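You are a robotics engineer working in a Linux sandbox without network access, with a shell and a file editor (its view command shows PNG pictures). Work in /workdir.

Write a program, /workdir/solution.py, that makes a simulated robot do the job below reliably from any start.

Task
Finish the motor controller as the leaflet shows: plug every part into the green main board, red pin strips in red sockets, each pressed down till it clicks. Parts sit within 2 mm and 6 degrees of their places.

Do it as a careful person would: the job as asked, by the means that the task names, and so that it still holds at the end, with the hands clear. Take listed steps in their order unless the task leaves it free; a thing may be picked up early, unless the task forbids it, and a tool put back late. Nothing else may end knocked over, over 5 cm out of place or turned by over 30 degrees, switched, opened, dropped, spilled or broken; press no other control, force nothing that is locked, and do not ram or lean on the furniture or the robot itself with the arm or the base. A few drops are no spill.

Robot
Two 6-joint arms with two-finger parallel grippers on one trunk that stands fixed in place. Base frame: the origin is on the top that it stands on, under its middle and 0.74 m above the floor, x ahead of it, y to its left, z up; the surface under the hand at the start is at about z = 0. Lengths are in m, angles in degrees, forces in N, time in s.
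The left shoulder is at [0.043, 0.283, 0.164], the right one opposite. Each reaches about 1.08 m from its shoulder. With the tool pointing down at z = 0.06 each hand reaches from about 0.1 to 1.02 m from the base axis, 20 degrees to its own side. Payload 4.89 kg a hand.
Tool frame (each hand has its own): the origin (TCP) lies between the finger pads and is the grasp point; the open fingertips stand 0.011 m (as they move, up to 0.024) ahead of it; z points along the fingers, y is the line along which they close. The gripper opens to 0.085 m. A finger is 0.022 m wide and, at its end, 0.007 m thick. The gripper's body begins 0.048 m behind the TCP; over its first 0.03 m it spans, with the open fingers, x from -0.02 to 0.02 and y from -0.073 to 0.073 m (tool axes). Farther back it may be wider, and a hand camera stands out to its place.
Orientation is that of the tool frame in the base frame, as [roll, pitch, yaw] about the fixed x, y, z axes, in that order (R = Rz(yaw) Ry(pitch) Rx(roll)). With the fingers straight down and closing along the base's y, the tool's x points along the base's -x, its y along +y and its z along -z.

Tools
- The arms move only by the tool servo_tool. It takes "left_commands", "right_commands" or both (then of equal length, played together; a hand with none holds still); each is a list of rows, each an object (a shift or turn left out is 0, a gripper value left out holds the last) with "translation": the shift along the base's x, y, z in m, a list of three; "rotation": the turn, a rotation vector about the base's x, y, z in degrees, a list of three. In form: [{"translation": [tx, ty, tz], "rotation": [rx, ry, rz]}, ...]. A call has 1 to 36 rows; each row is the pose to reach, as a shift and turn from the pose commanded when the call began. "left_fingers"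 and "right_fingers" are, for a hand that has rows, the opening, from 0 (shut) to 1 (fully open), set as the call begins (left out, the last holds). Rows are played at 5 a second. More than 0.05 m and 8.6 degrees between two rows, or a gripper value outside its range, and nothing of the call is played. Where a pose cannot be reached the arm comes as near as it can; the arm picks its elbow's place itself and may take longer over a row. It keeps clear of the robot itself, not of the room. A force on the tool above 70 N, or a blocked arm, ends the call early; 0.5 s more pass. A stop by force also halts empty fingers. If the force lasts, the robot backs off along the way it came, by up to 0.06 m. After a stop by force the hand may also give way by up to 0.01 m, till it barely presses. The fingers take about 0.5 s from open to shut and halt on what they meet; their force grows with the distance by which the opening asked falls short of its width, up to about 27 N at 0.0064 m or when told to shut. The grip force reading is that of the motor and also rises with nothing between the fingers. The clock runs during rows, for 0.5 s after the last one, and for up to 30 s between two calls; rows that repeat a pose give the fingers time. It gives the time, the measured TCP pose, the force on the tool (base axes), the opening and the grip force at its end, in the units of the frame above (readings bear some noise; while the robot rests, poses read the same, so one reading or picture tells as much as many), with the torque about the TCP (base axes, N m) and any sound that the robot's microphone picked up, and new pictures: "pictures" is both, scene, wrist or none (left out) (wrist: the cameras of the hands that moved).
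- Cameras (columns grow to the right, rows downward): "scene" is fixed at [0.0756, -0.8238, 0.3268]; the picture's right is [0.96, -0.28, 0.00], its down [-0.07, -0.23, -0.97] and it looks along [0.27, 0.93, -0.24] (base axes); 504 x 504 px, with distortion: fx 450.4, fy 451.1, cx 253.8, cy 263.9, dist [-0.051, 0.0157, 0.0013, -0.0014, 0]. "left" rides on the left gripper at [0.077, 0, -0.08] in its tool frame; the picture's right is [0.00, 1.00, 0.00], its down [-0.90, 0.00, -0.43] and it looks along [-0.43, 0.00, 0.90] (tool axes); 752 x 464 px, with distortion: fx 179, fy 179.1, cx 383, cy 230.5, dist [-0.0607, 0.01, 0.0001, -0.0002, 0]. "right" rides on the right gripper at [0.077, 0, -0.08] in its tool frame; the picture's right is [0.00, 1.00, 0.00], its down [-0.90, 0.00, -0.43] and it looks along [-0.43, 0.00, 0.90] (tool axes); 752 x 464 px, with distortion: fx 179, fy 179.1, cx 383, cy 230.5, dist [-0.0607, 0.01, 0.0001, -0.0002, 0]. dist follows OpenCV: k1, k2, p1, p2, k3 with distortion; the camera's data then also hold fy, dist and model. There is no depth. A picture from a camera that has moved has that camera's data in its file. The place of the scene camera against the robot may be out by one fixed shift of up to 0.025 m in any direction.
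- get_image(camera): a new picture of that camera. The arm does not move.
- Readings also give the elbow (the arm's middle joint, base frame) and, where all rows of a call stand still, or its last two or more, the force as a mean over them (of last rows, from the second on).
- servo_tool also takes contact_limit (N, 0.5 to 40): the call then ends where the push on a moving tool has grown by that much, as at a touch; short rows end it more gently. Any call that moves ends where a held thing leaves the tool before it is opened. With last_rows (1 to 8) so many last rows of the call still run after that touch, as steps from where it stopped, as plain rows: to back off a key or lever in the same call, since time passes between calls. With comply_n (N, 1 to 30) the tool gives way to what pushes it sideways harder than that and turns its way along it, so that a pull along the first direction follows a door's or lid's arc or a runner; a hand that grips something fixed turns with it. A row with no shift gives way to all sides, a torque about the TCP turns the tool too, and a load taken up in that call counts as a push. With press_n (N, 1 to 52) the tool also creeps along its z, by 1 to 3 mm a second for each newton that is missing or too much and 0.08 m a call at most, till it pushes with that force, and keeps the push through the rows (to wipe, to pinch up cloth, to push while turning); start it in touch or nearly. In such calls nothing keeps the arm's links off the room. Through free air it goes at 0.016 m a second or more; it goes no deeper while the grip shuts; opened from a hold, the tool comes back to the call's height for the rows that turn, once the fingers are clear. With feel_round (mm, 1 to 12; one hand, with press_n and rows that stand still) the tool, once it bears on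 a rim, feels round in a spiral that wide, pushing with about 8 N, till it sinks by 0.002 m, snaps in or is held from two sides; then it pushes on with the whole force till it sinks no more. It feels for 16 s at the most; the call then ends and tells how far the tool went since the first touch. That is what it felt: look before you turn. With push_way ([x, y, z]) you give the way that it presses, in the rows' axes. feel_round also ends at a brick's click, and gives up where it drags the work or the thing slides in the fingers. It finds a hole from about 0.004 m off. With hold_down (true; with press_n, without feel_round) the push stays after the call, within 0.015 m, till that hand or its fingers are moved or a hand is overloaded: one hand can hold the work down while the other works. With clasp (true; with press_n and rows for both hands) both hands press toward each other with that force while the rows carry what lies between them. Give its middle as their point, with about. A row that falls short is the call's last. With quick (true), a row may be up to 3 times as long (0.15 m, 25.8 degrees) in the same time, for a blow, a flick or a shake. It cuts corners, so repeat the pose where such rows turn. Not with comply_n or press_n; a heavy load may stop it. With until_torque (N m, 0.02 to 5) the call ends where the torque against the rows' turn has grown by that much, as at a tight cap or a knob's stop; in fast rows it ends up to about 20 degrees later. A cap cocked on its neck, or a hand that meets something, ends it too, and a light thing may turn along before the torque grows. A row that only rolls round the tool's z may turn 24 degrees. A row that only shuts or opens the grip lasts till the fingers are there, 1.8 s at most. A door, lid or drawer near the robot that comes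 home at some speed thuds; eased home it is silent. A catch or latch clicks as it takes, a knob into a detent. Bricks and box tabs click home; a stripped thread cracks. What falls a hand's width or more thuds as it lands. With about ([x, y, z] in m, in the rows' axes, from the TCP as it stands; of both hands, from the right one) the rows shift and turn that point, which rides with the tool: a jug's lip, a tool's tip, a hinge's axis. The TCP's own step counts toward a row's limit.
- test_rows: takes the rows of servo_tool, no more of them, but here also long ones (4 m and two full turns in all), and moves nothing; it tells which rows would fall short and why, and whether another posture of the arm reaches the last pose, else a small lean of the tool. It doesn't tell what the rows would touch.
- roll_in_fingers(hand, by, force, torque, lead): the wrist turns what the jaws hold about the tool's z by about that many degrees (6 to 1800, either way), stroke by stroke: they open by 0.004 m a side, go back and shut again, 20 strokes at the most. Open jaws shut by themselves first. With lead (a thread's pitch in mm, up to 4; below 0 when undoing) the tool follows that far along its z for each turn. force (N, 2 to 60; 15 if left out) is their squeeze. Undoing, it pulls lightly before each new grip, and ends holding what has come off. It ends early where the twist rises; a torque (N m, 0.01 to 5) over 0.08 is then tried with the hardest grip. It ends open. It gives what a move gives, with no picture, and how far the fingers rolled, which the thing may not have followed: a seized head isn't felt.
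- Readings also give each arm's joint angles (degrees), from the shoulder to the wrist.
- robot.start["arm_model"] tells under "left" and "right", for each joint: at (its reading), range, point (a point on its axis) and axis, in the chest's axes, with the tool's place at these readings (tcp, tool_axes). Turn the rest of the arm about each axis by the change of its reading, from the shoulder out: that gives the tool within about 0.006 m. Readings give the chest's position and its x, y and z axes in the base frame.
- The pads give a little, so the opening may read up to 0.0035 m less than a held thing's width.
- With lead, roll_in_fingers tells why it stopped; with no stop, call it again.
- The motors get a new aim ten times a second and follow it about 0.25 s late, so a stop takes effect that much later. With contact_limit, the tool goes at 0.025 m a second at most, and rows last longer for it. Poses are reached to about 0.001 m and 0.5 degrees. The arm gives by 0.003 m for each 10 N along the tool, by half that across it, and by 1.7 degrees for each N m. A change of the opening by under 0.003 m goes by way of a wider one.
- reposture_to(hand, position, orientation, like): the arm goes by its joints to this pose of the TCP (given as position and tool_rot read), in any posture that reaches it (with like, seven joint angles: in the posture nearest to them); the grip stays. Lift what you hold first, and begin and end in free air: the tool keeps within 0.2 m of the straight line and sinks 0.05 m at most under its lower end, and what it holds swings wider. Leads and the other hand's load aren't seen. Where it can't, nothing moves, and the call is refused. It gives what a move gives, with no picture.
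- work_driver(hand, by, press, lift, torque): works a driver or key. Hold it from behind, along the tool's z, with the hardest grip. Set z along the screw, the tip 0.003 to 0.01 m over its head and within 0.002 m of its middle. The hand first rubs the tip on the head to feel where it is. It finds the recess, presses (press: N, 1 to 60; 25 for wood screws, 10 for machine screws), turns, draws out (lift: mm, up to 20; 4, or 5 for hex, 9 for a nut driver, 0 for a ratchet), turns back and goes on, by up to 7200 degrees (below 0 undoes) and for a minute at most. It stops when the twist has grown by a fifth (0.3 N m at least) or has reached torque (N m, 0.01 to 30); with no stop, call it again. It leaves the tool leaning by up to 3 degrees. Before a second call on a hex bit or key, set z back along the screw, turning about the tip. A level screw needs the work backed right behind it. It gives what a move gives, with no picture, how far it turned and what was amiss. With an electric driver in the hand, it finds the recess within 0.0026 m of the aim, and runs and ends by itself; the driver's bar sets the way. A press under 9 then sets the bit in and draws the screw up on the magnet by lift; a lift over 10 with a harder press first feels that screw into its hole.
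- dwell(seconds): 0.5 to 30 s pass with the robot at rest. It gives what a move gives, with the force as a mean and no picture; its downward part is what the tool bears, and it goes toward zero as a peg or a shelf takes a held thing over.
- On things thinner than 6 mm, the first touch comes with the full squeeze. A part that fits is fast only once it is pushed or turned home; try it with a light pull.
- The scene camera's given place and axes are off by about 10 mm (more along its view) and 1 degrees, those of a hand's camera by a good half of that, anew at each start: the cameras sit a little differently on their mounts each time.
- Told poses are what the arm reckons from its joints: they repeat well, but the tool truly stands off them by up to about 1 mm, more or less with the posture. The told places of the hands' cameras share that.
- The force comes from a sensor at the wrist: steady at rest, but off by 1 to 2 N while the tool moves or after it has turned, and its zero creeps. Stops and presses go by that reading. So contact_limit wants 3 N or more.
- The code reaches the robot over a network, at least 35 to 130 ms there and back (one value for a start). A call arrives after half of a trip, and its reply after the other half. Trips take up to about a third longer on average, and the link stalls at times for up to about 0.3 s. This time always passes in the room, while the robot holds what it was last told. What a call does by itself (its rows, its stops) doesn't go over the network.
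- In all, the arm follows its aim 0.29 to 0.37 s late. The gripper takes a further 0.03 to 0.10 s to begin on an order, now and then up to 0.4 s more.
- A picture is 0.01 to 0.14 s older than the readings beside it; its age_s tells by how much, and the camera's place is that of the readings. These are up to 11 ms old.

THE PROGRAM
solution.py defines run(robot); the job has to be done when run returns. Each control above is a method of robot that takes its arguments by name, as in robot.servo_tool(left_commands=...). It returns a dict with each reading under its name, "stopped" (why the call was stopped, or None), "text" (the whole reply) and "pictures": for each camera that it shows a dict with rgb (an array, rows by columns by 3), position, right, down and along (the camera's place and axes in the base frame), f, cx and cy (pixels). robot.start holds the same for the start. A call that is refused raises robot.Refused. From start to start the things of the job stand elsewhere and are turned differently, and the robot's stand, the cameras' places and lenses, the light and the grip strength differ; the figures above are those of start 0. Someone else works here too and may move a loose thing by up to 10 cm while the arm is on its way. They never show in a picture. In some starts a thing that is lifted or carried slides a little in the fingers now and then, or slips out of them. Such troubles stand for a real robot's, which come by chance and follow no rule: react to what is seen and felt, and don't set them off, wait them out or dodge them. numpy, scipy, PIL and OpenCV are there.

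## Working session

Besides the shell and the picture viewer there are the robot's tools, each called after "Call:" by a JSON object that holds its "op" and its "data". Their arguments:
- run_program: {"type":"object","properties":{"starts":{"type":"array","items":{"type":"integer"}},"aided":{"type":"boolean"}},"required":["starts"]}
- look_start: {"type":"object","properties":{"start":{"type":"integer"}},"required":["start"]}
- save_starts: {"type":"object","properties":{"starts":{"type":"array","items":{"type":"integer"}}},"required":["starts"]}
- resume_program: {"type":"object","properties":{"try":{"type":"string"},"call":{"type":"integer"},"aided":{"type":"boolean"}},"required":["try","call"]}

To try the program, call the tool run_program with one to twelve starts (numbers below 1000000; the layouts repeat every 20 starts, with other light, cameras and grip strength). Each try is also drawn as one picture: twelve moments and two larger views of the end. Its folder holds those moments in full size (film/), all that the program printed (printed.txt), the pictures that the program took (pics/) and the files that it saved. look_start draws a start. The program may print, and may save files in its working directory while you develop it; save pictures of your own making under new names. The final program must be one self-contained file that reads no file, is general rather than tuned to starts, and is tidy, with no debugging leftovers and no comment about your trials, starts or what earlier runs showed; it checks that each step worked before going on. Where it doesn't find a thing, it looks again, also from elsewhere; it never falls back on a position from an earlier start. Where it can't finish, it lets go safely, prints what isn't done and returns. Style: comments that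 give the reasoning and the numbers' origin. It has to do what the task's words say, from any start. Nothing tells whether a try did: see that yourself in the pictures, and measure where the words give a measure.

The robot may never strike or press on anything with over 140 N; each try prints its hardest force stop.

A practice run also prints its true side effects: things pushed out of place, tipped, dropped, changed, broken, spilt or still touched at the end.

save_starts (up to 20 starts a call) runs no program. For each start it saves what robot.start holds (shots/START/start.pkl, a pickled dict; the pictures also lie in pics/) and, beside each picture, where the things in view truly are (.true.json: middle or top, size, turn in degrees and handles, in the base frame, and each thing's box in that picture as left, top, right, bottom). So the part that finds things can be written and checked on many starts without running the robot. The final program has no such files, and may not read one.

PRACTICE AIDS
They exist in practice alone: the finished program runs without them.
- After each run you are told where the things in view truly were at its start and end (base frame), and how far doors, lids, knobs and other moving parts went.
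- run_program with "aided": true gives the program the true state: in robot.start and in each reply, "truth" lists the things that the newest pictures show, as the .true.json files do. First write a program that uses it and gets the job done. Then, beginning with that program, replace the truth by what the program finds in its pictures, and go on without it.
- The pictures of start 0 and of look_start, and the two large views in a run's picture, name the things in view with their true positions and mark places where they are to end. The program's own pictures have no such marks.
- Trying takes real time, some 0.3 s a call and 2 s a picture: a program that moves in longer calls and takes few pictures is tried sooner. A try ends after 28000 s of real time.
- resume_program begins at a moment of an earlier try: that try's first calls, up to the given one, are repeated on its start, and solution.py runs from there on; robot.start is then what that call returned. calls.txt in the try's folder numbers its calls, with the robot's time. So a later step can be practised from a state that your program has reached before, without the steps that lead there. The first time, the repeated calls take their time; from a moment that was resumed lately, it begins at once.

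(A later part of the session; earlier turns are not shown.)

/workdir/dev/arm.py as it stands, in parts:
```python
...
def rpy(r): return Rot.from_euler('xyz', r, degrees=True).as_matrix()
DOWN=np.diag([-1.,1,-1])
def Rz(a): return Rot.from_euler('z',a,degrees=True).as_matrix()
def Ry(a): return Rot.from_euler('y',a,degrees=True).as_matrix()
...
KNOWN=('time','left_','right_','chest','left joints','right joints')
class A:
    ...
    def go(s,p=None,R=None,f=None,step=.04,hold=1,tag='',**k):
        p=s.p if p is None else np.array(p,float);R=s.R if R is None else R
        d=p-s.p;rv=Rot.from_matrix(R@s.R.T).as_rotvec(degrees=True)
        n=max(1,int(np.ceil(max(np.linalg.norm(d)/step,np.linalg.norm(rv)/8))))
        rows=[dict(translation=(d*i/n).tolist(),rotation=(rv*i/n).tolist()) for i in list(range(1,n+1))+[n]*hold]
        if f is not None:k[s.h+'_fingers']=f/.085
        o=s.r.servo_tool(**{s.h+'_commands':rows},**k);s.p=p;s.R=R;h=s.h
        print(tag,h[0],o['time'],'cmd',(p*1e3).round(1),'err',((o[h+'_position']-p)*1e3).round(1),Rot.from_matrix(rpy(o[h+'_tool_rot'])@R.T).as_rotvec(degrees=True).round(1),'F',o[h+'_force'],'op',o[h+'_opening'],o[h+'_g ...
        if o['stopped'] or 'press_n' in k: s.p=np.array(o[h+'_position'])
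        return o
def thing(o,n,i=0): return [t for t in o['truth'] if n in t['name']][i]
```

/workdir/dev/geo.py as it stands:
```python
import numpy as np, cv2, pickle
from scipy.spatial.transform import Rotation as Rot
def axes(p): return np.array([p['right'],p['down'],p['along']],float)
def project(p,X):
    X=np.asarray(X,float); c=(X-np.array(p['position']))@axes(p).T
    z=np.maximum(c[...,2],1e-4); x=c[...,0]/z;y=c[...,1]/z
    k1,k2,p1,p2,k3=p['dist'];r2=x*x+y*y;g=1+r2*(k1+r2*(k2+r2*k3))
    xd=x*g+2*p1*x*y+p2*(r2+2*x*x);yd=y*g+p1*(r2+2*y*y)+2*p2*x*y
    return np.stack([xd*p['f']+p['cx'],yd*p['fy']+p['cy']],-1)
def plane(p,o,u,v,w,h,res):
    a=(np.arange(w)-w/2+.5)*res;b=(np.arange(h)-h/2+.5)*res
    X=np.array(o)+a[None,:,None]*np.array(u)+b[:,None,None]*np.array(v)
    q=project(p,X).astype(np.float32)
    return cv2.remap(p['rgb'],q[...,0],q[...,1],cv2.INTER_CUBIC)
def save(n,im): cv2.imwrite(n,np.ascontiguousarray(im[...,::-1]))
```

```bash
cd /workdir; head -34 runs/005_start0/printed.txt | cut -c1-330; grep -v "  $" runs/005_start0/printed.txt | sed 's/.* op //' | cut -c1-300 | sed 's/[0-9.-]\+/#/g' | sort | uniq -c
```

```text
 l 1.9 cmd [400. 220. 250.] err [-0.1  0.2 -0.2] [ 0.  -0.1  0. ] F [0.5, 0.4, 0.4] op 0.0851 0.0  
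 r 3.9 cmd [ 400. -300.  250.] err [0.5 0.3 0. ] [-0.  -0.1 -0. ] F [0.1, 0.4, 0.5] op 0.0851 0.0  
 r 7.8 cmd [ 450. -300.  200.] err [-0.1 -0.3  0.4] [-0.1  0.  -0.2] F [-3.0, -1.6, 3.9] op 0.0851 0.0  
 r 9.7 cmd [ 500. -450.  300.] err [ 0.  -0.2  0.1] [-0.2  0.  -0.1] F [-3.3, -0.4, 2.9] op 0.0851 0.0  
 l 12.1 cmd [218. 193.  90.] err [-0.6  0.5 -0.1] [0.1 0.2 0.2] F [-1.0, 1.2, 0.1] op 0.0297 0.0  
 l 13.6 cmd [218. 193.  49.] err [ 0.5 -0.2  0.4] [0.1 0.2 0.2] F [-1.5, 1.0, -0.4] op 0.0297 0.0  
driver l 15.3 cmd [218. 193.  49.] err [ 0.5 -0.2  0.8] [0.  0.1 0.2] F [-1.0, 0.6, 1.1] op 0.0095 27.1  
 l 16.6 cmd [218. 193. 109.] err [-0.3  0.2  0.3] [0.1 0.2 0.2] F [-1.1, 0.9, -1.0] op 0.0095 26.4  
 l 19.0 cmd [370.  60. 250.] err [-0.3  0.  -0.2] [-0.1  0.1 -0.1] F [-0.4, 0.2, 0.1] op 0.0095 27.3  
 r 22.3 cmd [370. -40. 150.] err [-0.4 -0.1  0.2] [ 0.  0. -0.] F [-2.6, -1.5, 3.4] op 0.0851 0.0  
 l 24.5 cmd [370. -85. 250.] err [-0.4 -0.1  0.4] [-0.1  0.1 -0.1] F [-0.3, 0.8, -0.3] op 0.0095 27.0  
 l 28.3 cmd [370. -85. 250.] err [-0.5 -0.1  0. ] [-0.1  0.  -0.1] F [2.6, -2.8, 1.9] op 0.0095 27.1  
 l 30.9 cmd [370. -85. 275.] err [-0.3 -0.2 -0.2] [-0.2  0.1  0.2] F [2.1, -1.7, 0.9] op 0.0095 27.1  
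 l 33.6 cmd [370. -85. 225.] err [-0.3 -0.1 -0.1] [ 0.   0.1 -0.1] F [0.0, 0.4, 0.3] op 0.0095 26.7  
 l 37.4 cmd [370. -85. 250.] err [-0.4 -0.1  0.2] [-0.   0.2  0.2] F [-3.2, 3.2, -2.2] op 0.0095 27.1  
 l 40.0 cmd [370. -85. 225.] err [-0.4 -0.2  0.8] [-0.1 -0.2  0.3] F [-4.7, 4.6, -2.4] op 0.0095 27.2  
 l 42.7 cmd [370. -85. 250.] err [-0.5 -0.1  0.2] [-0.   0.1  0.1] F [-4.8, 5.1, -3.0] op 0.0095 26.8  
 l 48.3 cmd [370.  60. 250.] err [ 0.3  0.5 -0.1] [-0.2 -0.1 -0.1] F [0.1, 0.0, 0.3] op 0.0095 26.8  
 r 51.6 cmd [ 500. -450.  300.] err [-0.6  0.   0. ] [ 0.   0.  -0.1] F [-3.0, -1.1, 2.9] op 0.0851 0.1  
 l 54.0 cmd [218. 193. 109.] err [ 0.  -0.1 -0.2] [-0.2  0.1 -0.1] F [-1.1, 0.8, -0.4] op 0.0095 26.8  
 l 55.3 cmd [218. 193.  54.] err [-0.1 -0.1  0.4] [-0.2 -0.  -0. ] F [-1.0, 1.1, 0.0] op 0.0095 27.1  
down l 57.3 cmd [218. 193.  44.] err [ 0.1 -0.4  5.5] [-0.2  0.1  0. ] F [0.1, 0.2, 0.5] op 0.0095 27.3 stopped in row 7 (left hand): the force on the tool changed by as much as was asked; the commanded pose now lies on the row's line, as far along as the tool got ["stopped in row 7 (left hand): the force on the tool changed by 
 l 59.0 cmd [218.1 192.6  49.5] err [0.1 0.  0. ] [-0.2  0.1  0. ] F [0.0, -0.1, -0.3] op 0.0305 0.0  
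 l 60.4 cmd [218. 193. 109.] err [-0.2  0.5  0.4] [-0.2 -0.  -0. ] F [0.2, -0.2, -0.2] op 0.0305 0.1  
 r 61.5 cmd [ 500. -450.  300.] err [-0.5  0.3  0. ] [ 0.  0. -0.] F [-2.9, -0.9, 3.2] op 0.0851 0.2  
 l 64.0 cmd [460.  15.  90.] err [ 0.   0.5 -0.7] [0.1 0.  0.1] F [-0.6, 0.2, -0.7] op 0.0605 0.1  
 l 65.6 cmd [460.   15.   35.8] err [-0.2  0.5  0. ] [ 0.1 -0.1  0.1] F [-0.4, 0.3, -0.4] op 0.0605 0.0  
processor l 68.0 cmd [460.   15.   35.8] err [-0.2  0.4  0.1] [ 0.1 -0.1  0.1] F [-0.7, 0.4, -0.8] op 0.0451 26.6  
 l 69.3 cmd [460.   15.   95.8] err [-0.1  0.6  0.5] [ 0.1 -0.1  0.1] F [-0.5, 0.7, -0.6] op 0.0451 26.8  
 l 71.3 cmd [370.  60. 250.] err [-0.7  0.5 -0.3] [-0.2  0.1  0. ] F [1.2, -1.5, 0.1] op 0.0451 26.9  
 r 74.7 cmd [370. -40. 150.] err [-0.9  0.1  0.4] [ 0.  0. -0.] F [-2.7, -1.0, 3.6] op 0.0851 0.1  
 l 76.8 cmd [370. -75. 250.] err [-0.4  0.6 -0.1] [-0.2 -0.   0. ] F [0.7, -0.6, -0.2] op 0.0451 27.0  
 l 80.6 cmd [370. -75. 250.] err [-0.3  0.7  0.1] [ 0.  -0.1  0. ] F [4.4, -4.2, 2.3] op 0.0451 27.3  
 l 83.2 cmd [370. -75. 275.] err [-0.2  0.5 -0.4] [-0.2 -0.1  0.1] F [2.7, -2.7, 0.8] op 0.0451 26.4  
      2 # #  ['heard: thud']
      1 # #  ['left hand out of reach, approached as far as the arm can: row # (row #: joint # at its end (# is at the shoulder); short by # m and # degrees)']
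      6 # #  ['left hand out of reach, approached as far as the arm can: row # (row #: the arm would meet the other arm; short by # m and # degrees)']
      1 # # stopped in row # (left hand): the force on the tool changed by as much as was asked; the commanded pose now lies on the row's line, as far along as the tool got ["stopped in row # (left hand): the force on the tool changed by as much as was asked; the commanded pose now lies on the row
      3 # # stopped in row # (left hand): the force on the tool changed by as much as was asked; the commanded pose now lies on the row's line, as far along as the tool got ["stopped in row # (left hand): the force on the tool changed by as much as was asked; the commanded pose now lies on the row's
      1 # # stopped in row # (left hand): the held thing left the tool; the commanded pose is now the measured one ['heard: thud', 'stopped in row # (left hand): the held thing left the tool; the commanded pose is now the measured one']
      1 # # stopped in row # (left hand): the held thing left the tool; the commanded pose is now the measured one ['left hand out of reach, approached as far as the arm can: row # (row #: the arm would meet the other arm; short by # m and # degrees)', 'stopped in row # (left hand): the held th
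      1 # # stopped in row # (left hand): the held thing left the tool; the commanded pose is now the measured one ['stopped in row # (left hand): the held thing left the tool; the commanded pose is now the measured one']
```

```bash
cd /workdir; ls -l --time-style=full-iso runs/005_start0/solution.py runs/005_start0/printed.txt | cut -c30-; grep -n -v "  $" runs/005_start0/printed.txt | grep -v "as much as" | cut -c1-290| head -8; grep -E "^(radio|relay|red|yellow|terminal|buzzer)" runs/005_start0/printed.txt | cut -c1-150; cat > /tmp/a.py <<'E'
import sys;sys.path.insert(0,'/workdir/dev')
from geo import *
o=pickle.load(open('runs/005_start0/out.pkl','rb'))
rows=[]
for n in ('driver','processor','radio','relay'):
    r=[]
    for k in (0,1,2,3,5):
        a,b=o[f'{n}{k}'];p=b['pictures']['right']
        u,v=project(p,np.array(a['left_position'])-[0,0,.028])
        r.append(cv2.resize(cv2.getRectSubPix(p['rgb'],(240,200),(round(float(np.clip(u,120,632))),round(float(np.clip(v,100,364))))),None,fx=1.3,fy=1.3))
    rows.append(np.hstack(r))
save('/tmp/a.png',np.vstack(rows))
E
python3 /tmp/a.py
```

```text
3 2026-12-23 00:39:17.991379460 +0000 runs/005_start0/printed.txt
6 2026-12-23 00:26:31.236396994 +0000 runs/005_start0/solution.py
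41: l 105.6 cmd [460.   15.   95.8] err [-24.   12.8  43.3] [0.3 0.2 9.8] F [-0.2, -0.3, -1.0] op 0.0 14.8 stopped in row 6 (left hand): the held thing left the tool; the commanded pose is now the measured one ['heard: thud', 'stopped in row 6 (left hand): the held thing left the tool; the
72: l 177.5 cmd [370.  60. 250.] err [0.5 0.  0.2] [ 0.3  0.3 10. ] F [3.1, -3.7, 1.3] op 0.0 21.3  ['heard: thud']
73: r 178.3 cmd [370. -40. 150.] err [ 129.3 -408.9  151.1] [ 0.  0. -0.] F [-2.5, -0.4, 2.9] op 0.0851 0.0 stopped in row 1 (left hand): the held thing left the tool; the commanded pose is now the measured one ['stopped in row 1 (left hand): the held thing left the tool; the commanded pos
110: l 276.1 cmd [ 314. -339.   90.] err [10.7 95.4  1.3] [ 0.3  0.6 65.8] F [-1.5, 2.5, -1.5] op 0.0305 0.0  ['left hand out of reach, approached as far as the arm can: row 7 (row 7: the arm would meet the other arm; short by 0.006 m and 3.0 degrees)']
117: l 292.3 cmd [370. -85. 250.] err [11.  97.5  0.7] [-0.7  0.5 48.6] F [1.0, -0.2, 0.2] op 0.0132 27.0  ['left hand out of reach, approached as far as the arm can: row 11 (row 11: joint 6 at its end (1 is at the shoulder); short by 0.002 m and 10.0 degrees)']
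129: l 325.5 cmd [ 314. -339.   93.] err [ 12.4  89.6 -56.8] [ 1.4 -0.3 49.4] F [7.6, 14.3, -7.9] op 0.0291 0.0  ['left hand out of reach, approached as far as the arm can: row 1 (row 1: the arm would meet the other arm; short by 0.022 m and 0.0 degrees)']
131: l 327.6 cmd [ 207. -314.   90.] err [118.9  64.2 -53.7] [ 1.5  0.1 16.3] F [6.3, 13.5, -7.4] op 0.0344 0.1  ['left hand out of reach, approached as far as the arm can: row 1 (row 1: the arm would meet the other arm; short by 0.022 m and 7.0 degrees)']
134: l 336.6 cmd [ 207. -314.  110.] err [119.4  60.8 -69.8] [ 1.2  0.2 16.5] F [0.6, 1.7, 3.9] op 0.014 27.1 stopped in row 3 (left hand): the held thing left the tool; the commanded pose is now the measured one ['left hand out of reach, approached as far as the arm can: row 2 (row 2: the
radio l 120.2 cmd [474. 110.  39.] err [-1.   0.2 -0.1] [ 0.2 -0.2 10.1] F [-1.9, 1.5, -1.1] op 0.0241 26.0  
relay l 172.8 cmd [396.  78.  43.] err [-0.2  0.3  0. ] [ 0.5 -0.4 10.2] F [-0.7, -0.1, 0.2] op 0.0232 26.9  
red l 225.7 cmd [ 334. -159.   33.] err [0.1 0.6 0.3] [-0.5  0.3 10. ] F [6.0, -7.6, 3.6] op 0.0221 26.6  
yellow l 279.4 cmd [ 314. -339.   33.] err [10.4 95.5  1.2] [ 0.2  0.7 65.9] F [-1.4, 2.0, -0.7] op 0.0132 27.0  
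terminal l 335.3 cmd [ 207. -314.   50.] err [120.5  61.  -20.6] [ 1.8  0.6 16.2] F [2.5, 20.3, 60.2] op 0.044 13.8  
buzzer l 388.0 cmd [ 327. -235.   45.] err [ 49.  111.7 103.9] [ 0.2 -1.3 12.1] F [-3.8, 3.7, -1.8] op 0.0 22.1  
```

View /tmp/a.png

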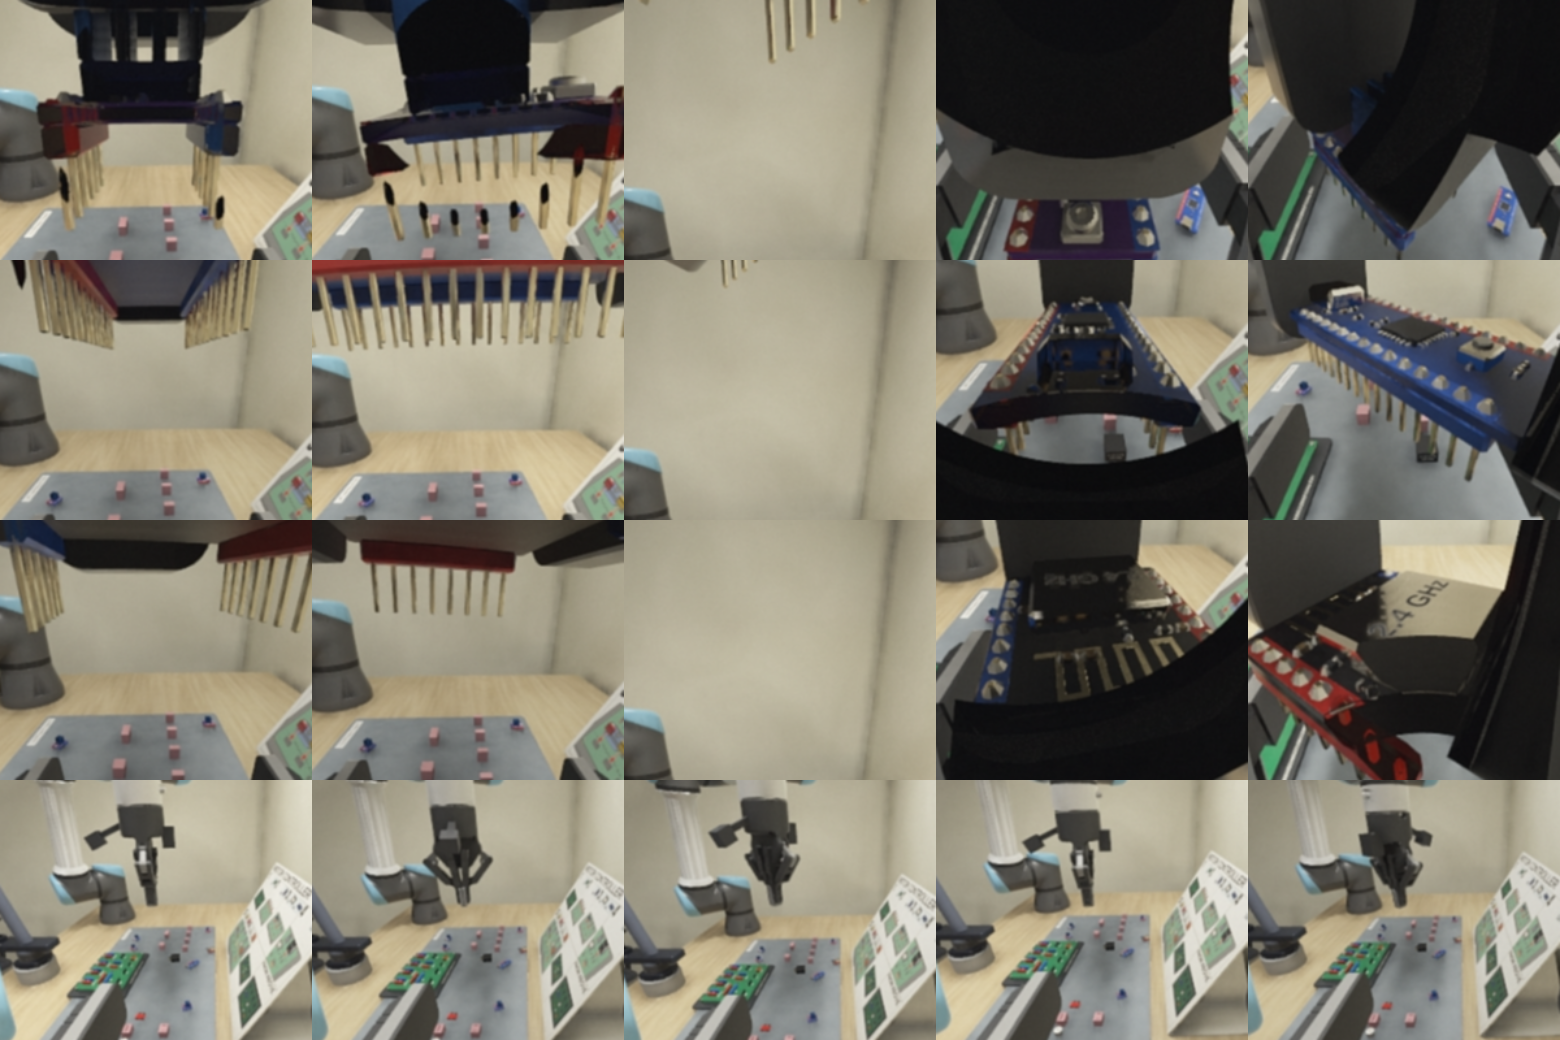

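```bash
cd /workdir; cat > dev/ba.py <<'E'
import sys;sys.path.insert(0,'/workdir/dev')
from geo import *
from scipy.optimize import least_squares
o=pickle.load(open('runs/004_start0/out.pkl','rb'))
K=[k for k in o if k.startswith('board')];P=[o[k]['pictures']['left'] for k in K]
def norm(p,q):
    M=np.array([[p['f'],0,p['cx']],[0,p['fy'],p['cy']],[0,0,1.]])
    return cv2.undistortPointsIter(np.array(q,float).reshape(-1,1,2),M,np.array(p['dist']),None,None,(3,50,1e-9)).reshape(-1,2)
for k,p in zip(K,P):
    R=Rot.from_euler('xyz',o[k]['left_tool_rot'],degrees=True).as_matrix()
    if k in K[:5]: print(k,(R.T@(p['position']-np.array(o[k]['left_position']))*1e3).round(2),(axes(p)@R).round(4).tolist())
sift=cv2.SIFT_create(3000,contrastThreshold=.02);F=[];res=.0004
for p in P:
    im=plane(p,[.213,0,.02],[0,1,0],[1,0,0],700,500,res)
    kp,d=sift.detectAndCompute(cv2.cvtColor(im,cv2.COLOR_RGB2GRAY),None)
    q=np.array([k.pt for k in kp])-.25;X=np.c_[.213+(q[:,1]-249.5)*res,(q[:,0]-349.5)*res,np.full(len(q),.02)]
    F.append((X,np.c_[norm(p,project(p,X)),np.ones(len(X))],d))
M=[]
for i in range(len(P)):
    for j in range(i):
        for a,b in cv2.BFMatcher().knnMatch(F[i][2],F[j][2],2):
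            if a.distance<.7*b.distance and np.linalg.norm(F[i][0][a.queryIdx]-F[j][0][a.trainIdx])<.02: M.append((i,j,*F[i][1][a.queryIdx],*F[j][1][a.trainIdx]))
M=np.array(M);I=M[:,0].astype(int);J=M[:,1].astype(int);print(len(M))
A0=np.array([Rot.from_matrix(axes(p).T).as_matrix() for p in P]);C0=np.array([p['position'] for p in P]);n=len(P)
def cams(x):
    d=x[7:].reshape(n,6)
    return Rot.from_rotvec(d[:,3:]).as_matrix()@A0@Rot.from_rotvec(x[3:6]).as_matrix(),C0+A0@x[:3]+d[:,:3]
def r0(x):
    A,C=cams(x)
    def hit(I,v):
        d=np.einsum('nij,nj->ni',A[I],v);return C[I]+d*((x[6]-C[I,2])/d[:,2])[:,None]
    return (hit(I,M[:,2:5])-hit(J,M[:,5:8]))[:,:2]
def f(x): return np.r_[r0(x).ravel()/.0002,(x[7:].reshape(n,6)/([.0001]*3+[.001]*3)).ravel()]
x=np.zeros(7+6*n);x[6]=.02
for s in (10,2,.7): x=least_squares(f,x,loss='cauchy',f_scale=s,x_scale=.001).x
print((x[:3]*1e3).round(2),np.degrees(x[3:6]).round(2),x[6],np.median(np.linalg.norm(r0(x),axis=1)))
print((x[7:].reshape(n,6)*([1e3]*3+[57.3]*3)).round(2))
A,C=cams(x)
for p,a,c in zip(P,A,C): p.update(position=c,right=a[:,0],down=a[:,1],along=a[:,2])
pickle.dump((P,x[:7]),open('dev/board0.pkl','wb'))
E
python3 dev/ba.py
```

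```text
board0 [ 77.18   0.43 -79.83] [[0.001, 1.0, -0.0001], [-0.9025, 0.0009, -0.4308], [-0.4308, 0.0005, 0.9025]]
board1 [ 77.14   0.66 -80.12] [[0.0001, 1.0, 0.0002], [-0.9024, 0.0002, -0.4311], [-0.4311, -0.0001, 0.9024]]
board2 [ 76.77   0.52 -79.96] [[0.0002, 1.0, -0.0015], [-0.9023, -0.0004, -0.4309], [-0.4309, 0.0015, 0.9023]]
board3 [ 76.95   0.22 -80.04] [[-0.0002, 1.0, -0.0015], [-0.9024, -0.0008, -0.431], [-0.431, 0.0013, 0.9024]]
board4 [ 76.91   0.16 -80.13] [[0.0003, 1.0, -0.0001], [-0.9024, 0.0003, -0.4309], [-0.4309, 0.0002, 0.9024]]
803
[-3.46 14.63 67.47] [ 33.8   51.64 -65.99] 0.059468086262044216 5.46138800411841e-07
[[-7.700e+00 -5.800e-01 -2.611e+01  0.000e+00 -0.000e+00 -0.000e+00]
 [-1.706e+01  4.952e+01 -4.130e+00 -0.000e+00 -0.000e+00  0.000e+00]
 [-1.706e+01 -5.018e+01 -3.630e+00 -0.000e+00  0.000e+00 -0.000e+00]
 [-6.716e+01 -4.066e+01  7.700e-01  0.000e+00 -0.000e+00  0.000e+00]
 [-6.696e+01  3.930e+01  1.180e+00  0.000e+00 -0.000e+00  0.000e+00]
 [ 6.420e+00  4.460e+00 -2.617e+01 -0.000e+00 -0.000e+00  0.000e+00]
 [ 4.834e+01 -8.980e+00 -2.607e+01 -0.000e+00 -0.000e+00 -0.000e+00]
 [-3.550e+00 -0.000e+00 -2.560e+01  0.000e+00  0.000e+00  0.000e+00]
 [-1.600e-01 -3.537e+01  2.000e-02 -0.000e+00 -0.000e+00  0.000e+00]
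 [ 3.000e-02  4.393e+01  2.400e-01 -0.000e+00  0.000e+00  0.000e+00]
 [ 7.750e+00 -4.829e+01 -1.700e-01 -0.000e+00  0.000e+00 -0.000e+00]
 [ 1.841e+01  1.000e-02 -6.600e-01  0.000e+00 -0.000e+00 -0.000e+00]
 [-0.000e+00 -9.050e+00 -2.585e+01  0.000e+00 -0.000e+00 -0.000e+00]
 [ 6.900e-01  4.970e+01 -6.000e-01 -0.000e+00 -0.000e+00  0.000e+00]
 [ 9.910e+00  0.000e+00 -7.705e+01  0.000e+00  0.000e+00 -0.000e+00]]
```

```bash
cd /workdir; python3 - <<'E'
s=open('dev/ba.py').read()
s=s.replace("def f(x): return np.r_[r0(x).ravel()/.0002,","def f(x):\n    r=r0(x)/.0002;e=(r*r).sum(1,keepdims=True)/s**2+1e-9\n    return np.r_[(r*np.sqrt(np.log1p(e)/e)).ravel(),")
s=s.replace("loss='cauchy',f_scale=s,","").replace("if k in K[:5]: print","if len(sys.argv)>1:\n        B=np.array([[0,1,0],[-.9025,0,-.4307],[-.4307,0,.9025]])@R.T;p.update(position=np.array(o[k]['left_position'])+R@[.077,0,-.08],right=B[0],down=B[1],along=B[2])\n    if 0: print")
s=s.replace("print((x[7:].reshape(n,6)*([1e3]*3+[57.3]*3)).round(2))","print((x[7:].reshape(n,6)*([1e3]*3+[57.3]*3)).std(0).round(3))")
open('dev/ba.py','w').write(s)
E
python3 dev/ba.py 1; python3 dev/ba.py
```

```text
733
[ 1.49  1.18 -0.36] [-0.22 -0.38 -0.32] 0.02513430608217549 0.0016449837052138208
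[0.038 0.049 0.045 0.022 0.022 0.025]
803
[ 1.55  0.86 -0.3 ] [-0.34 -0.42 -0.25] 0.024892734953309056 0.002055317925348288
[0.037 0.038 0.037 0.028 0.023 0.015]
```

```bash
cd /workdir; sed -i 's/\[.213,0,.02\]/[.213,0,.0247]/; s/np.full(len(q),.02)/np.full(len(q),.0247)/; s/x\[6\]=.02/x[6]=.0247/; s/<.02: M/<.007: M/; s/a.distance<.7/a.distance<.85/' dev/ba.py; python3 dev/ba.py 1; python3 dev/ba.py
cat > /tmp/a.py <<'E'
import sys;sys.path.insert(0,'/workdir/dev')
from geo import *
P,x=pickle.load(open('dev/board0.pkl','rb'))
a=np.radians(88);u=np.array([np.cos(a),np.sin(a),0]);v=np.array([np.sin(a),-np.cos(a),0])
def grid(im,res):
    im=im.copy();h,w=im.shape[:2]
    for X in range(-100,101,10):
        c=int(X/res+w/2);im[::4,min(c,w-1)]=255;cv2.putText(im,str(X),(c+2,12),0,.4,(255,255,0))
    for Y in range(-70,71,10):
        r=int(-Y/res+h/2);im[r,::4]=255;cv2.putText(im,str(Y),(2,r-2),0,.4,(255,255,0))
    return im
I=np.median([plane(P[i],[.213,-.005,.0331],u,v,1470,1050,.001/7) for i in (0,5,6,7,12,14)],0).astype(np.uint8)
save('/tmp/a.png',grid(np.clip(I*1.5,0,255).astype(np.uint8),1/7))
E
python3 /tmp/a.py
```

```text
1540
[ 1.49  1.18 -0.33] [-0.23 -0.4  -0.29] 0.02517729345466553 0.001243808314269422
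[0.04  0.062 0.054 0.023 0.027 0.026]
1594
[ 1.59  0.98 -0.27] [-0.28 -0.44 -0.25] 0.024971353372234373 0.001434947545254869
[0.042 0.039 0.056 0.029 0.027 0.021]
```

View /tmp/a.png

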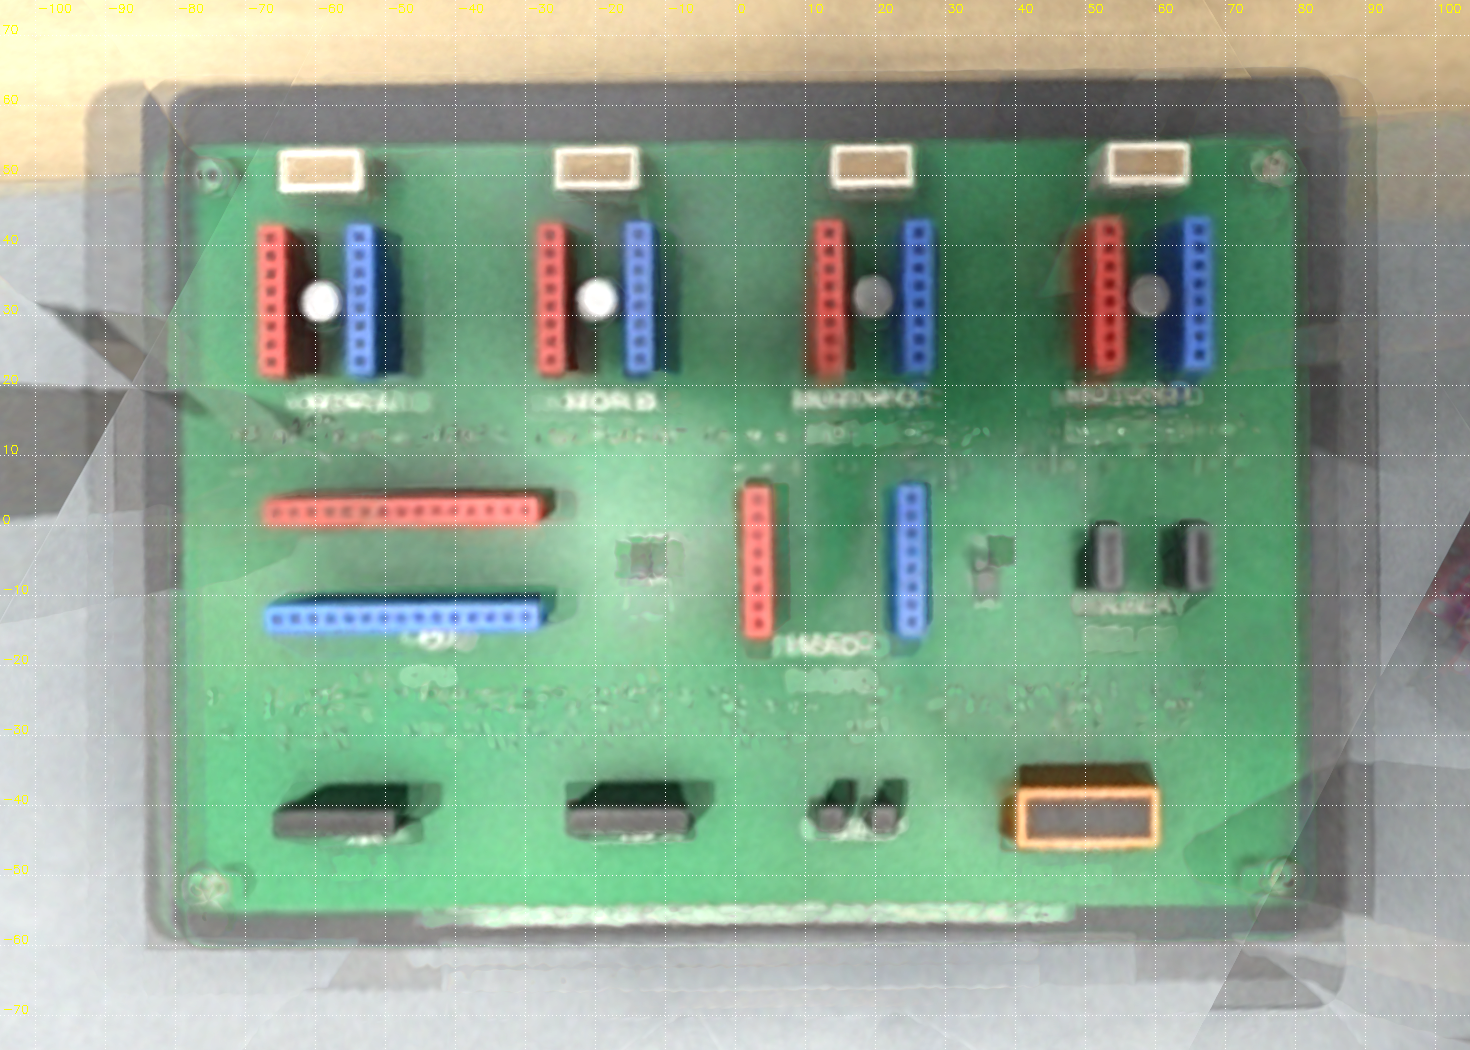

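```bash
cd /workdir; python3 - <<'E'
s=open('dev/arm.py').read()
s=s.replace("        print(tag,","        ex=[l[:110] for l in o['text'].split('\\n') if not l.startswith(KNOWN) and 'as much as' not in l]\n        if tag or ex: print(tag,")
s=s.replace("o['stopped'] or '',[l for l in o['text'].split('\\n') if not l.startswith(KNOWN)] or '')","'STOP' if o['stopped'] else '',ex or '')")
s=s.replace("        if o['stopped'] or 'press_n' in k: s.p=np.array(o[h+'_position'])","""        m=np.array(o[h+'_position'])
        if "row's line" in o['text']: s.p=p+d*((m-p)@d)/(d@d)
        elif o['stopped'] or 'press_n' in k or 'out of reach' in o['text']: s.p=m;s.R=rpy(o[h+'_tool_rot'])""")
open('dev/arm.py','w').write(s)
E
cat > solution.py <<'E'
import sys;sys.path.insert(0,'/workdir/dev')
from arm import *
import time
def run(robot):
    L=A(robot,'left');R=A(robot,'right')
    out={};S=robot.start;CAM=np.array([.077,0,-.08])
    t0=time.time()
    L.go([.4,.12,.2],DOWN)
    RH=Rz(-90)@Ry(90)@DOWN
    R.go([.4,-.3,.25],DOWN);R.go([.4,.0,.2],RH)
    print('T',time.time()-t0)
    out['g0']=(L.go([.4,.12,.19],DOWN,f=.02),robot.get_image(camera='right'))
    print('T',time.time()-t0)
    out['g1']=(L.go([.4,.12,.19],Rz(-90)@DOWN,f=.02),robot.get_image(camera='right'))
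    print('T',time.time()-t0)
    R.go([.45,-.6,.3],DOWN)
    for n,i,yaws in [('driver',1,(-40,50)),('processor',0,(-35,-125)),('radio',0,(-85,)),('relay',0,(-90,-45)),('red',0,(-90,0)),('buzzer',0,(0,)),('terminal',0,(14,-166))]:
        c=np.array(thing(S,n,i)['centre'])
        for yaw in yaws:
            for t,z,back in ((-22,.092,.012),(-40,.065,.04)):
                Rm=Rz(yaw)@Ry(t)@DOWN
                p=np.array([c[0],c[1],z])-Rz(yaw)@[back,0,0]-Rm@CAM
                if t==-22: L.go(p+[0,0,.03],Rm,f=.085)
                out[f'{n}_{yaw}_{t}']=L.go(p,Rm,pictures='wrist',hold=2)
            L.go(p+[0,0,.04],hold=0)
    pickle.dump(out,open('out.pkl','wb'))
    print('T',time.time()-t0)
    L.go([.35,-.05,.09],DOWN,f=0);L.go([.35,-.05,.036])
    for z in np.arange(.033,.0285,-.001): L.go([.35,-.05,z],hold=2,tag='touch')
    L.go([.35,-.05,.09],f=.03)
    t=thing(S,'driver',0);c=np.array(t['centre'])
    for dy in (0,90):
        L.go([c[0],c[1],.08],Rz(t['yaw']+dy-180*(dy>0))@DOWN);L.go([c[0],c[1],.045]);L.go(f=0,hold=3,tag='grip')
        if dy==0: L.go(f=.03,hold=2)
    out['up']=L.go([c[0],c[1],.08],pictures='wrist')
    B=Rz(88.41);s=np.array([.2133,-.005,0])+B@[.0592,.0326,0]
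    out['over']=L.go(s+[0,0,.065],Rz(88.41-90)@DOWN,pictures='wrist',tag='over')
    pickle.dump(out,open('out.pkl','wb'))
    z0=.045+.025
    L.go(s+[0,0,z0+.004])
    for off in [(0,0),(.5,0),(1,0),(1.5,0),(2,0),(-.5,0),(-1,0),(-1.5,0),(-2,0),(0,.5),(0,1),(0,1.5),(0,2.5),(0,-.5),(0,-1),(0,-1.5),(0,-2.5)]:
        q=s+B@[off[0]/1e3,off[1]/1e3,0]
        L.go(q+[0,0,z0+.002],hold=0);L.go(q+[0,0,z0-.007],step=.001,contact_limit=3,tag=str(off));L.go(q+[0,0,z0+.002],hold=0)
    L.go(s+[0,0,z0+.002])
    for dz in np.arange(0,.018,.001):
        o=L.go(s+[0,0,z0-dz],hold=1,tag=f'press{dz*1e3:.0f}')
    L.go(f=.03);L.go(s+[0,0,.1],pictures='wrist')
    print('T',time.time()-t0)
E
sed -i "s/out\['over'\]=L.go(s+\[0,0,.065\]/out['over']=L.go(s+[0,0,.085]/" solution.py
```

```text
(no output)
```

Call:
{"op": "run_program", "data": {"starts": [0], "aided": true}}

```text
start 0: the program ran to its end; ended at 204 s after 146 calls; force stops 8, the hardest at 94 N; side effects: none; picture: runs/006_start0/film.png
truly, at the start (base frame, m): green main board middle [0.213, -0.005, 0.021], turned 88.0 degrees; purple stepper driver middle [0.218, 0.193, 0.019], turned -19.0 degrees; purple stepper driver middle [0.23, 0.122, 0.019], turned 49.0 degrees; purple stepper driver middle [0.46, 0.251, 0.019], turned 95.0 degrees; purple stepper driver middle [0.429, -0.139, 0.019], turned -72.0 degrees; blue processor board middle [0.46, 0.015, 0.015], turned 55.0 degrees; black radio module middle [0.474, 0.11, 0.015], turned 95.0 degrees; black relay middle [0.396, 0.078, 0.016], turned -180.0 degrees; red blade fuse middle [0.334, -0.159, 0.01], turned -4.0 degrees; yellow blade fuse middle [0.314, -0.339, 0.01], turned 71.0 degrees; orange terminal block middle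 [0.207, -0.314, 0.019], turned -76.0 degrees; white buzzer middle [0.327, -0.235, 0.017], turned 93.0 degrees; motor controller leaflet middle [0.62, -0.02, 0.133], turned -90.0 degrees; grey work mat middle [0.321, -0.034, 0.013], turned -89.0 degrees
truly, at the end (base frame, m): green main board middle [0.214, -0.006, 0.021], turned 88.0 degrees; purple stepper driver middle [0.184, 0.055, 0.041], turned 87.0 degrees; purple stepper driver middle [0.23, 0.122, 0.019], turned 49.0 degrees; purple stepper driver middle [0.46, 0.251, 0.019], turned 95.0 degrees; purple stepper driver middle [0.429, -0.139, 0.019], turned -72.0 degrees; blue processor board middle [0.46, 0.015, 0.015], turned 55.0 degrees; black radio module middle [0.474, 0.11, 0.015], turned 95.0 degrees; black relay middle [0.396, 0.078, 0.016], turned -180.0 degrees; red blade fuse middle [0.335, -0.159, 0.01], turned -4.0 degrees; yellow blade fuse middle [0.314, -0.339, 0.01], turned 71.0 degrees; orange terminal block middle [0.207, -0.314, 0.019], turned -76.0 degrees; white buzzer middle [0.327, -0.235, 0.017], turned 93.0 degrees; grey work mat middle [0.321, -0.034, 0.013], turned -89.0 degrees; motor controller leaflet middle [0.642, -0.026, 0.133], turned -90.0 degrees
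so far: 8, the hardest at 94 N']
press4 l 185.4 cmd [182.4  55.1  66. ] err [ 1.2 -0.1  2.7] [ 1.4  0.3 -0.5] F [0.8, -0.7, 9.2] op 0.0087 26.6  ['stops so far: 8, the hardest at 94 N']
press5 l 186.6 cmd [182.4  55.1  65. ] err [1.6 0.  3.6] [ 1.3  0.4 -0.5] F [-0.8, -0.8, 11.6] op 0.0087 27.0  ['stops so far: 8, the hardest at 94 N']
press6 l 187.7 cmd [182.4  55.1  64. ] err [ 1.3 -0.2  4.2] [ 1.4  0.3 -0.4] F [-0.1, 0.6, 12.9] op 0.0087 26.5  ['stops so far: 8, the hardest at 94 N']
press7 l 188.8 cmd [182.4  55.1  63. ] err [ 0.8 -0.1  4.9] [ 1.2  0.3 -0.5] F [-0.8, -0.5, 13.6] op 0.0087 27.1  ['stops so far: 8, the hardest at 94 N']
press8 l 190.0 cmd [182.4  55.1  62. ] err [ 1.1 -0.2  5.6] [ 1.3  0.4 -0.5] F [-2.8, -0.1, 16.4] op 0.0087 26.6  ['stops so far: 8, the hardest at 94 N']
press9 l 191.1 cmd [182.4  55.1  61. ] err [ 1.3 -0.2  6.2] [ 1.2  0.3 -0.5] F [-2.1, 0.2, 18.0] op 0.0087 27.0  ['stops so far: 8, the hardest at 94 N']
press10 l 192.3 cmd [182.4  55.1  60. ] err [ 1.3 -0.4  7.1] [ 1.2  0.2 -0.5] F [-1.7, 0.4, 19.0] op 0.0087 27.2  ['stops so far: 8, the hardest at 94 N']
press11 l 193.4 cmd [182.4  55.1  59. ] err [ 1.3 -0.6  8. ] [ 1.2  0.2 -0.5] F [-2.7, 1.5, 21.6] op 0.0087 27.2  ['stops so far: 8, the hardest at 94 N']
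press12 l 194.6 cmd [182.4  55.1  58. ] err [ 1.3 -0.6  8.9] [ 1.2  0.2 -0.5] F [-3.1, 2.4, 24.4] op 0.0087 27.2  ['stops so far: 8, the hardest at 94 N']
press13 l 195.7 cmd [182.4  55.1  57. ] err [ 1.4 -0.7  9.8] [ 1.2  0.1 -0.5] F [-3.7, 2.9, 27.5] op 0.0087 26.8  ['stops so far: 8, the hardest at 94 N']
press14 l 196.8 cmd [182.4  55.1  56. ] err [ 1.4 -0.8 10.7] [ 1.2  0.1 -0.5] F [-4.0, 3.4, 30.1] op 0.0087 26.9  ['stops so far: 8, the hardest at 94 N']
press15 l 197.9 cmd [182.4  55.1  55. ] err [ 1.5 -0.8 11.7] [ 1.3  0.1 -0.5] F [-4.6, 4.2, 33.2] op 0.0087 26.5  ['stops so far: 8, the hardest at 94 N']
press16 l 199.1 cmd [182.4  55.1  54. ] err [ 1.6 -0.9 12.6] [ 1.3 -0.  -0.5] F [-4.9, 4.6, 36.1] op 0.0087 27.2  ['stops so far: 8, the hardest at 94 N']
press17 l 200.2 cmd [182.4  55.1  53. ] err [ 1.7 -0.9 13.6] [ 1.3 -0.  -0.5] F [-5.6, 5.3, 39.1] op 0.0087 26.8  ['stops so far: 8, the hardest at 94 N']
 l 202.5 cmd [182.4  55.1  53. ] err [ 1.8 -0.7 14.2] [ 1.3 -0.  -0.5] F [1.0, -0.2, 0.2] op 0.03 0.1  ['stops so far: 8, the hardest at 94 N']
 l 203.8 cmd [182.4  55.1 100. ] err [0.9 0.5 0. ] [ 1.3  0.4 -0.5] F [0.7, 0.2, 0.0] op 0.03 0.0  ['stops so far: 8, the hardest at 94 N']
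T 297.6764967441559
```

```bash
cd /workdir; sed "s/\[\?'stops so far[^]]*\]//" runs/006_start0/printed.txt | grep -E "^T|^touch|^grip|^over|^\(|press[0-3] |STOP|heard" | cut -c1-200
```

```text
T 6.90031886100769
T 10.370052576065063
T 14.172540187835693
 l 62.1 cmd [ 334.  -248.4   76.7] err [ 80.4 198.6   9.4] [-16.3  -3.1  28.2] F [-2.3, 3.3, -1.3] op 0.0851 0.1 STOP 
 l 63.1 cmd [ 334.  -248.4   46.7] err [ 76.7 189.6  37.8] [-17.3  -1.9  24.5] F [-2.3, 3.4, -1.6] op 0.0851 0.1 STOP ['left hand out of reach, approached as far as the arm can: row 3 (row 3: the arm 
 l 64.3 cmd [ 334.  -229.4   53.2] err [ 69.1 149.6  27.6] [-2.1  3.  18.2] F [-2.3, 3.3, -0.9] op 0.0851 0.0 STOP ['left hand out of reach, approached as far as the arm can: row 3 (row 3: the arm wou
 l 65.4 cmd [ 334.  -229.4   93.2] err [ 61.2 122.2  -8.8] [-8.1  0.9 -1.1] F [-1.2, -3.1, 1.8] op 0.0851 0.0 STOP ['left hand out of reach, approached as far as the arm can: row 3 (row 3: the arm wou
 l 66.7 cmd [ 423.4 -159.    76.7] err [-25.1  57.1   7.8] [-23.5 -15.6 -63.3] F [-2.2, 2.5, -0.9] op 0.0851 0.0 STOP 
 l 67.9 cmd [ 423.4 -159.    46.7] err [-16.1  52.   29.5] [-23.8 -12.8 -51.7] F [9.0, 15.1, -7.3] op 0.0851 0.1 STOP ['left hand out of reach, approached as far as the arm can: row 4 (row 4: the arm 
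 l 69.2 cmd [ 404.4 -159.    53.2] err [ 9.6 54.7 23.3] [-16.3   2.5 -48.7] F [0.0, 3.6, 0.3] op 0.0851 0.1 STOP ['left hand out of reach, approached as far as the arm can: row 4 (row 4: the arm would
T 113.22611427307129
 l 82.7 cmd [350. -50.  90.] err [ 56.5 -70.9  -9.7] [-35.7 -32.5 -38.6] F [-1.9, 2.0, -0.8] op 0.0 19.7 STOP 
touch l 85.6 cmd [350. -50.  33.] err [0.7 0.4 0.1] [ 1.5 -0.5  0.5] F [-1.6, 2.1, 1.1] op 0.0 19.5  
touch l 86.9 cmd [350. -50.  32.] err [0.6 0.4 1. ] [ 1.3 -0.6  0.5] F [-1.5, 2.3, 3.2] op 0.0 19.5  
touch l 88.2 cmd [350. -50.  31.] err [0.6 0.5 1.9] [ 1.3 -0.7  0.5] F [-1.4, 2.2, 5.8] op 0.0 19.9  
touch l 89.6 cmd [350. -50.  30.] err [0.6 0.5 2.8] [ 1.2 -0.6  0.5] F [-1.9, 2.3, 8.5] op 0.0 19.5  
touch l 90.9 cmd [350. -50.  29.] err [0.6 0.6 3.7] [ 1.2 -0.7  0.5] F [-1.5, 1.7, 10.8] op 0.0 19.3  
grip l 97.4 cmd [218. 193.  45.] err [0.3 0.9 0.2] [ 1.5 -0.1 -0.5] F [-1.0, 1.3, -0.4] op 0.0095 26.5  
grip l 105.1 cmd [218. 193.  45.] err [ 1.1  0.9 -0.4] [ 0.2 -1.6 -0.5] F [-4.1, 4.0, -1.9] op 0.0087 26.9  
over l 110.0 cmd [182.4  55.1  85. ] err [0.8 0.4 0.2] [ 1.5  0.6 -0.4] F [-0.5, 0.7, -0.5] op 0.0087 27.0  
(0, 0) l 114.0 cmd [182.4  55.1  63. ] err [1.  0.3 6.1] [ 1.5  0.6 -0.5] F [-0.5, -0.5, 1.3] op 0.0087 27.0 STOP 
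(0.5, 0) l 118.2 cmd [182.4  55.6  63. ] err [1.  1.3 3.3] [ 1.5  0.6 -0.5] F [-0.8, 0.7, 0.5] op 0.0087 27.0 STOP 
(1, 0) l 122.9 cmd [182.4  56.1  63. ] err [0.8 0.8 0.4] [ 1.5  0.6 -0.5] F [0.2, 0.1, 1.1] op 0.0087 26.8  
(1.5, 0) l 127.7 cmd [182.4  56.6  63. ] err [0.7 0.5 0.5] [ 1.5  0.6 -0.5] F [0.4, 0.4, 0.3] op 0.0087 26.9  
(2, 0) l 132.6 cmd [182.4  57.1  63. ] err [1.  0.8 0.3] [ 1.5  0.6 -0.5] F [-0.1, 0.2, 1.1] op 0.0087 26.5  
(-0.5, 0) l 136.3 cmd [182.3  54.6  63. ] err [1.1 1.  6.1] [ 1.5  0.6 -0.5] F [0.4, -0.6, 1.9] op 0.0087 26.2 STOP 
(-1, 0) l 140.2 cmd [182.3  54.1  63. ] err [0.7 0.3 5.9] [ 1.5  0.6 -0.5] F [0.1, -0.2, 1.1] op 0.0087 26.4 STOP 
(-1.5, 0) l 144.0 cmd [182.3  53.6  63. ] err [0.7 1.  5.9] [ 1.5  0.6 -0.5] F [0.0, -0.7, 0.8] op 0.0087 27.0 STOP 
(-2, 0) l 147.8 cmd [182.3  53.1  63. ] err [0.7 0.6 5.9] [ 1.5  0.6 -0.5] F [-0.6, -0.2, 1.0] op 0.0087 27.1 STOP 
(0, 0.5) l 151.3 cmd [181.9  55.1  63. ] err [0.4 1.  6.1] [ 1.5  0.6 -0.5] F [0.0, 0.3, 1.2] op 0.0087 26.7 STOP 
(0, 1) l 154.9 cmd [181.4  55.1  63. ] err [0.8 1.1 6.1] [ 1.5  0.6 -0.5] F [0.0, 0.0, 1.0] op 0.0087 26.6 STOP 
(0, 1.5) l 158.5 cmd [180.9  55.1  63. ] err [1.5 1.1 6.2] [ 1.5  0.6 -0.5] F [0.0, -0.2, 0.7] op 0.0087 26.3 STOP 
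(0, 2.5) l 162.7 cmd [179.9  55.2  63. ] err [ 1.1 -0.3  2.9] [ 1.4  0.6 -0.4] F [-0.8, -1.5, 0.1] op 0.0087 26.4 STOP 
(0, -0.5) l 166.6 cmd [182.9  55.1  63. ] err [1.2 0.5 6. ] [ 1.5  0.6 -0.5] F [0.5, 0.0, 1.6] op 0.0087 26.7 STOP 
(0, -1) l 170.3 cmd [183.4  55.1  63. ] err [0.7 0.5 6.1] [ 1.5  0.6 -0.5] F [0.3, -0.4, 0.9] op 0.0087 26.8 STOP 
(0, -1.5) l 174.0 cmd [183.9  55.   63. ] err [0.9 0.4 6.1] [ 1.5  0.6 -0.5] F [-0.4, 0.3, 1.6] op 0.0087 27.7 STOP 
(0, -2.5) l 177.7 cmd [184.9  55.   63. ] err [0.9 1.1 6.3] [ 1.5  0.6 -0.5] F [0.2, -0.4, 1.3] op 0.0087 26.9 STOP 
press0 l 180.9 cmd [182.4  55.1  70. ] err [ 0.9  0.4 -0.2] [ 1.5  0.6 -0.5] F [0.4, -0.6, 0.9] op 0.0087 26.4  
press1 l 182.0 cmd [182.4  55.1  69. ] err [1.1 0.4 0.3] [ 1.5  0.6 -0.5] F [0.3, -1.0, 1.6] op 0.0087 26.6  
press2 l 183.2 cmd [182.4  55.1  68. ] err [1.1 0.3 1.2] [ 1.4  0.5 -0.5] F [0.2, -0.7, 3.2] op 0.0087 27.1  
press3 l 184.3 cmd [182.4  55.1  67. ] err [1.3 0.  2. ] [ 1.4  0.5 -0.5] F [0.1, -0.5, 6.1] op 0.0087 26.3  
T 297.6764967441559
```

```bash
cd /workdir; cat > /tmp/a.py <<'E'
import sys;sys.path.insert(0,'/workdir/dev')
from geo import *
o=pickle.load(open('runs/006_start0/out.pkl','rb'))
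def grid(im,res,st,y0):
    im=im.copy();h,w=im.shape[:2]
    for X in range(-120,121,st):
        c=int(X/res+w/2)
        if 0<=c<w: im[::4,c]=255;cv2.putText(im,str(X),(c+2,12),0,.35,(255,255,0))
    for Y in range(-200,71,st):
        r=int((Y-y0)/res+h/2)
        if 0<=r<h: im[r,::4]=255;cv2.putText(im,str(Y),(2,r-2),0,.35,(255,255,0))
    return im
I=[]
for k in ('g0','g1'):
    a,b=o[k];p=b['pictures']['right'];p['rgb']=(255*(p['rgb']/255)**.6).astype(np.uint8)
    I.append(grid(plane(p,np.array(a['left_position'])+[0,0,.08],[1,0,0],[0,0,-1],600,600,.0004),.4,20,-80))
save('/tmp/a.png',np.hstack(I))
E
python3 /tmp/a.py
```

```text
(no output)
```

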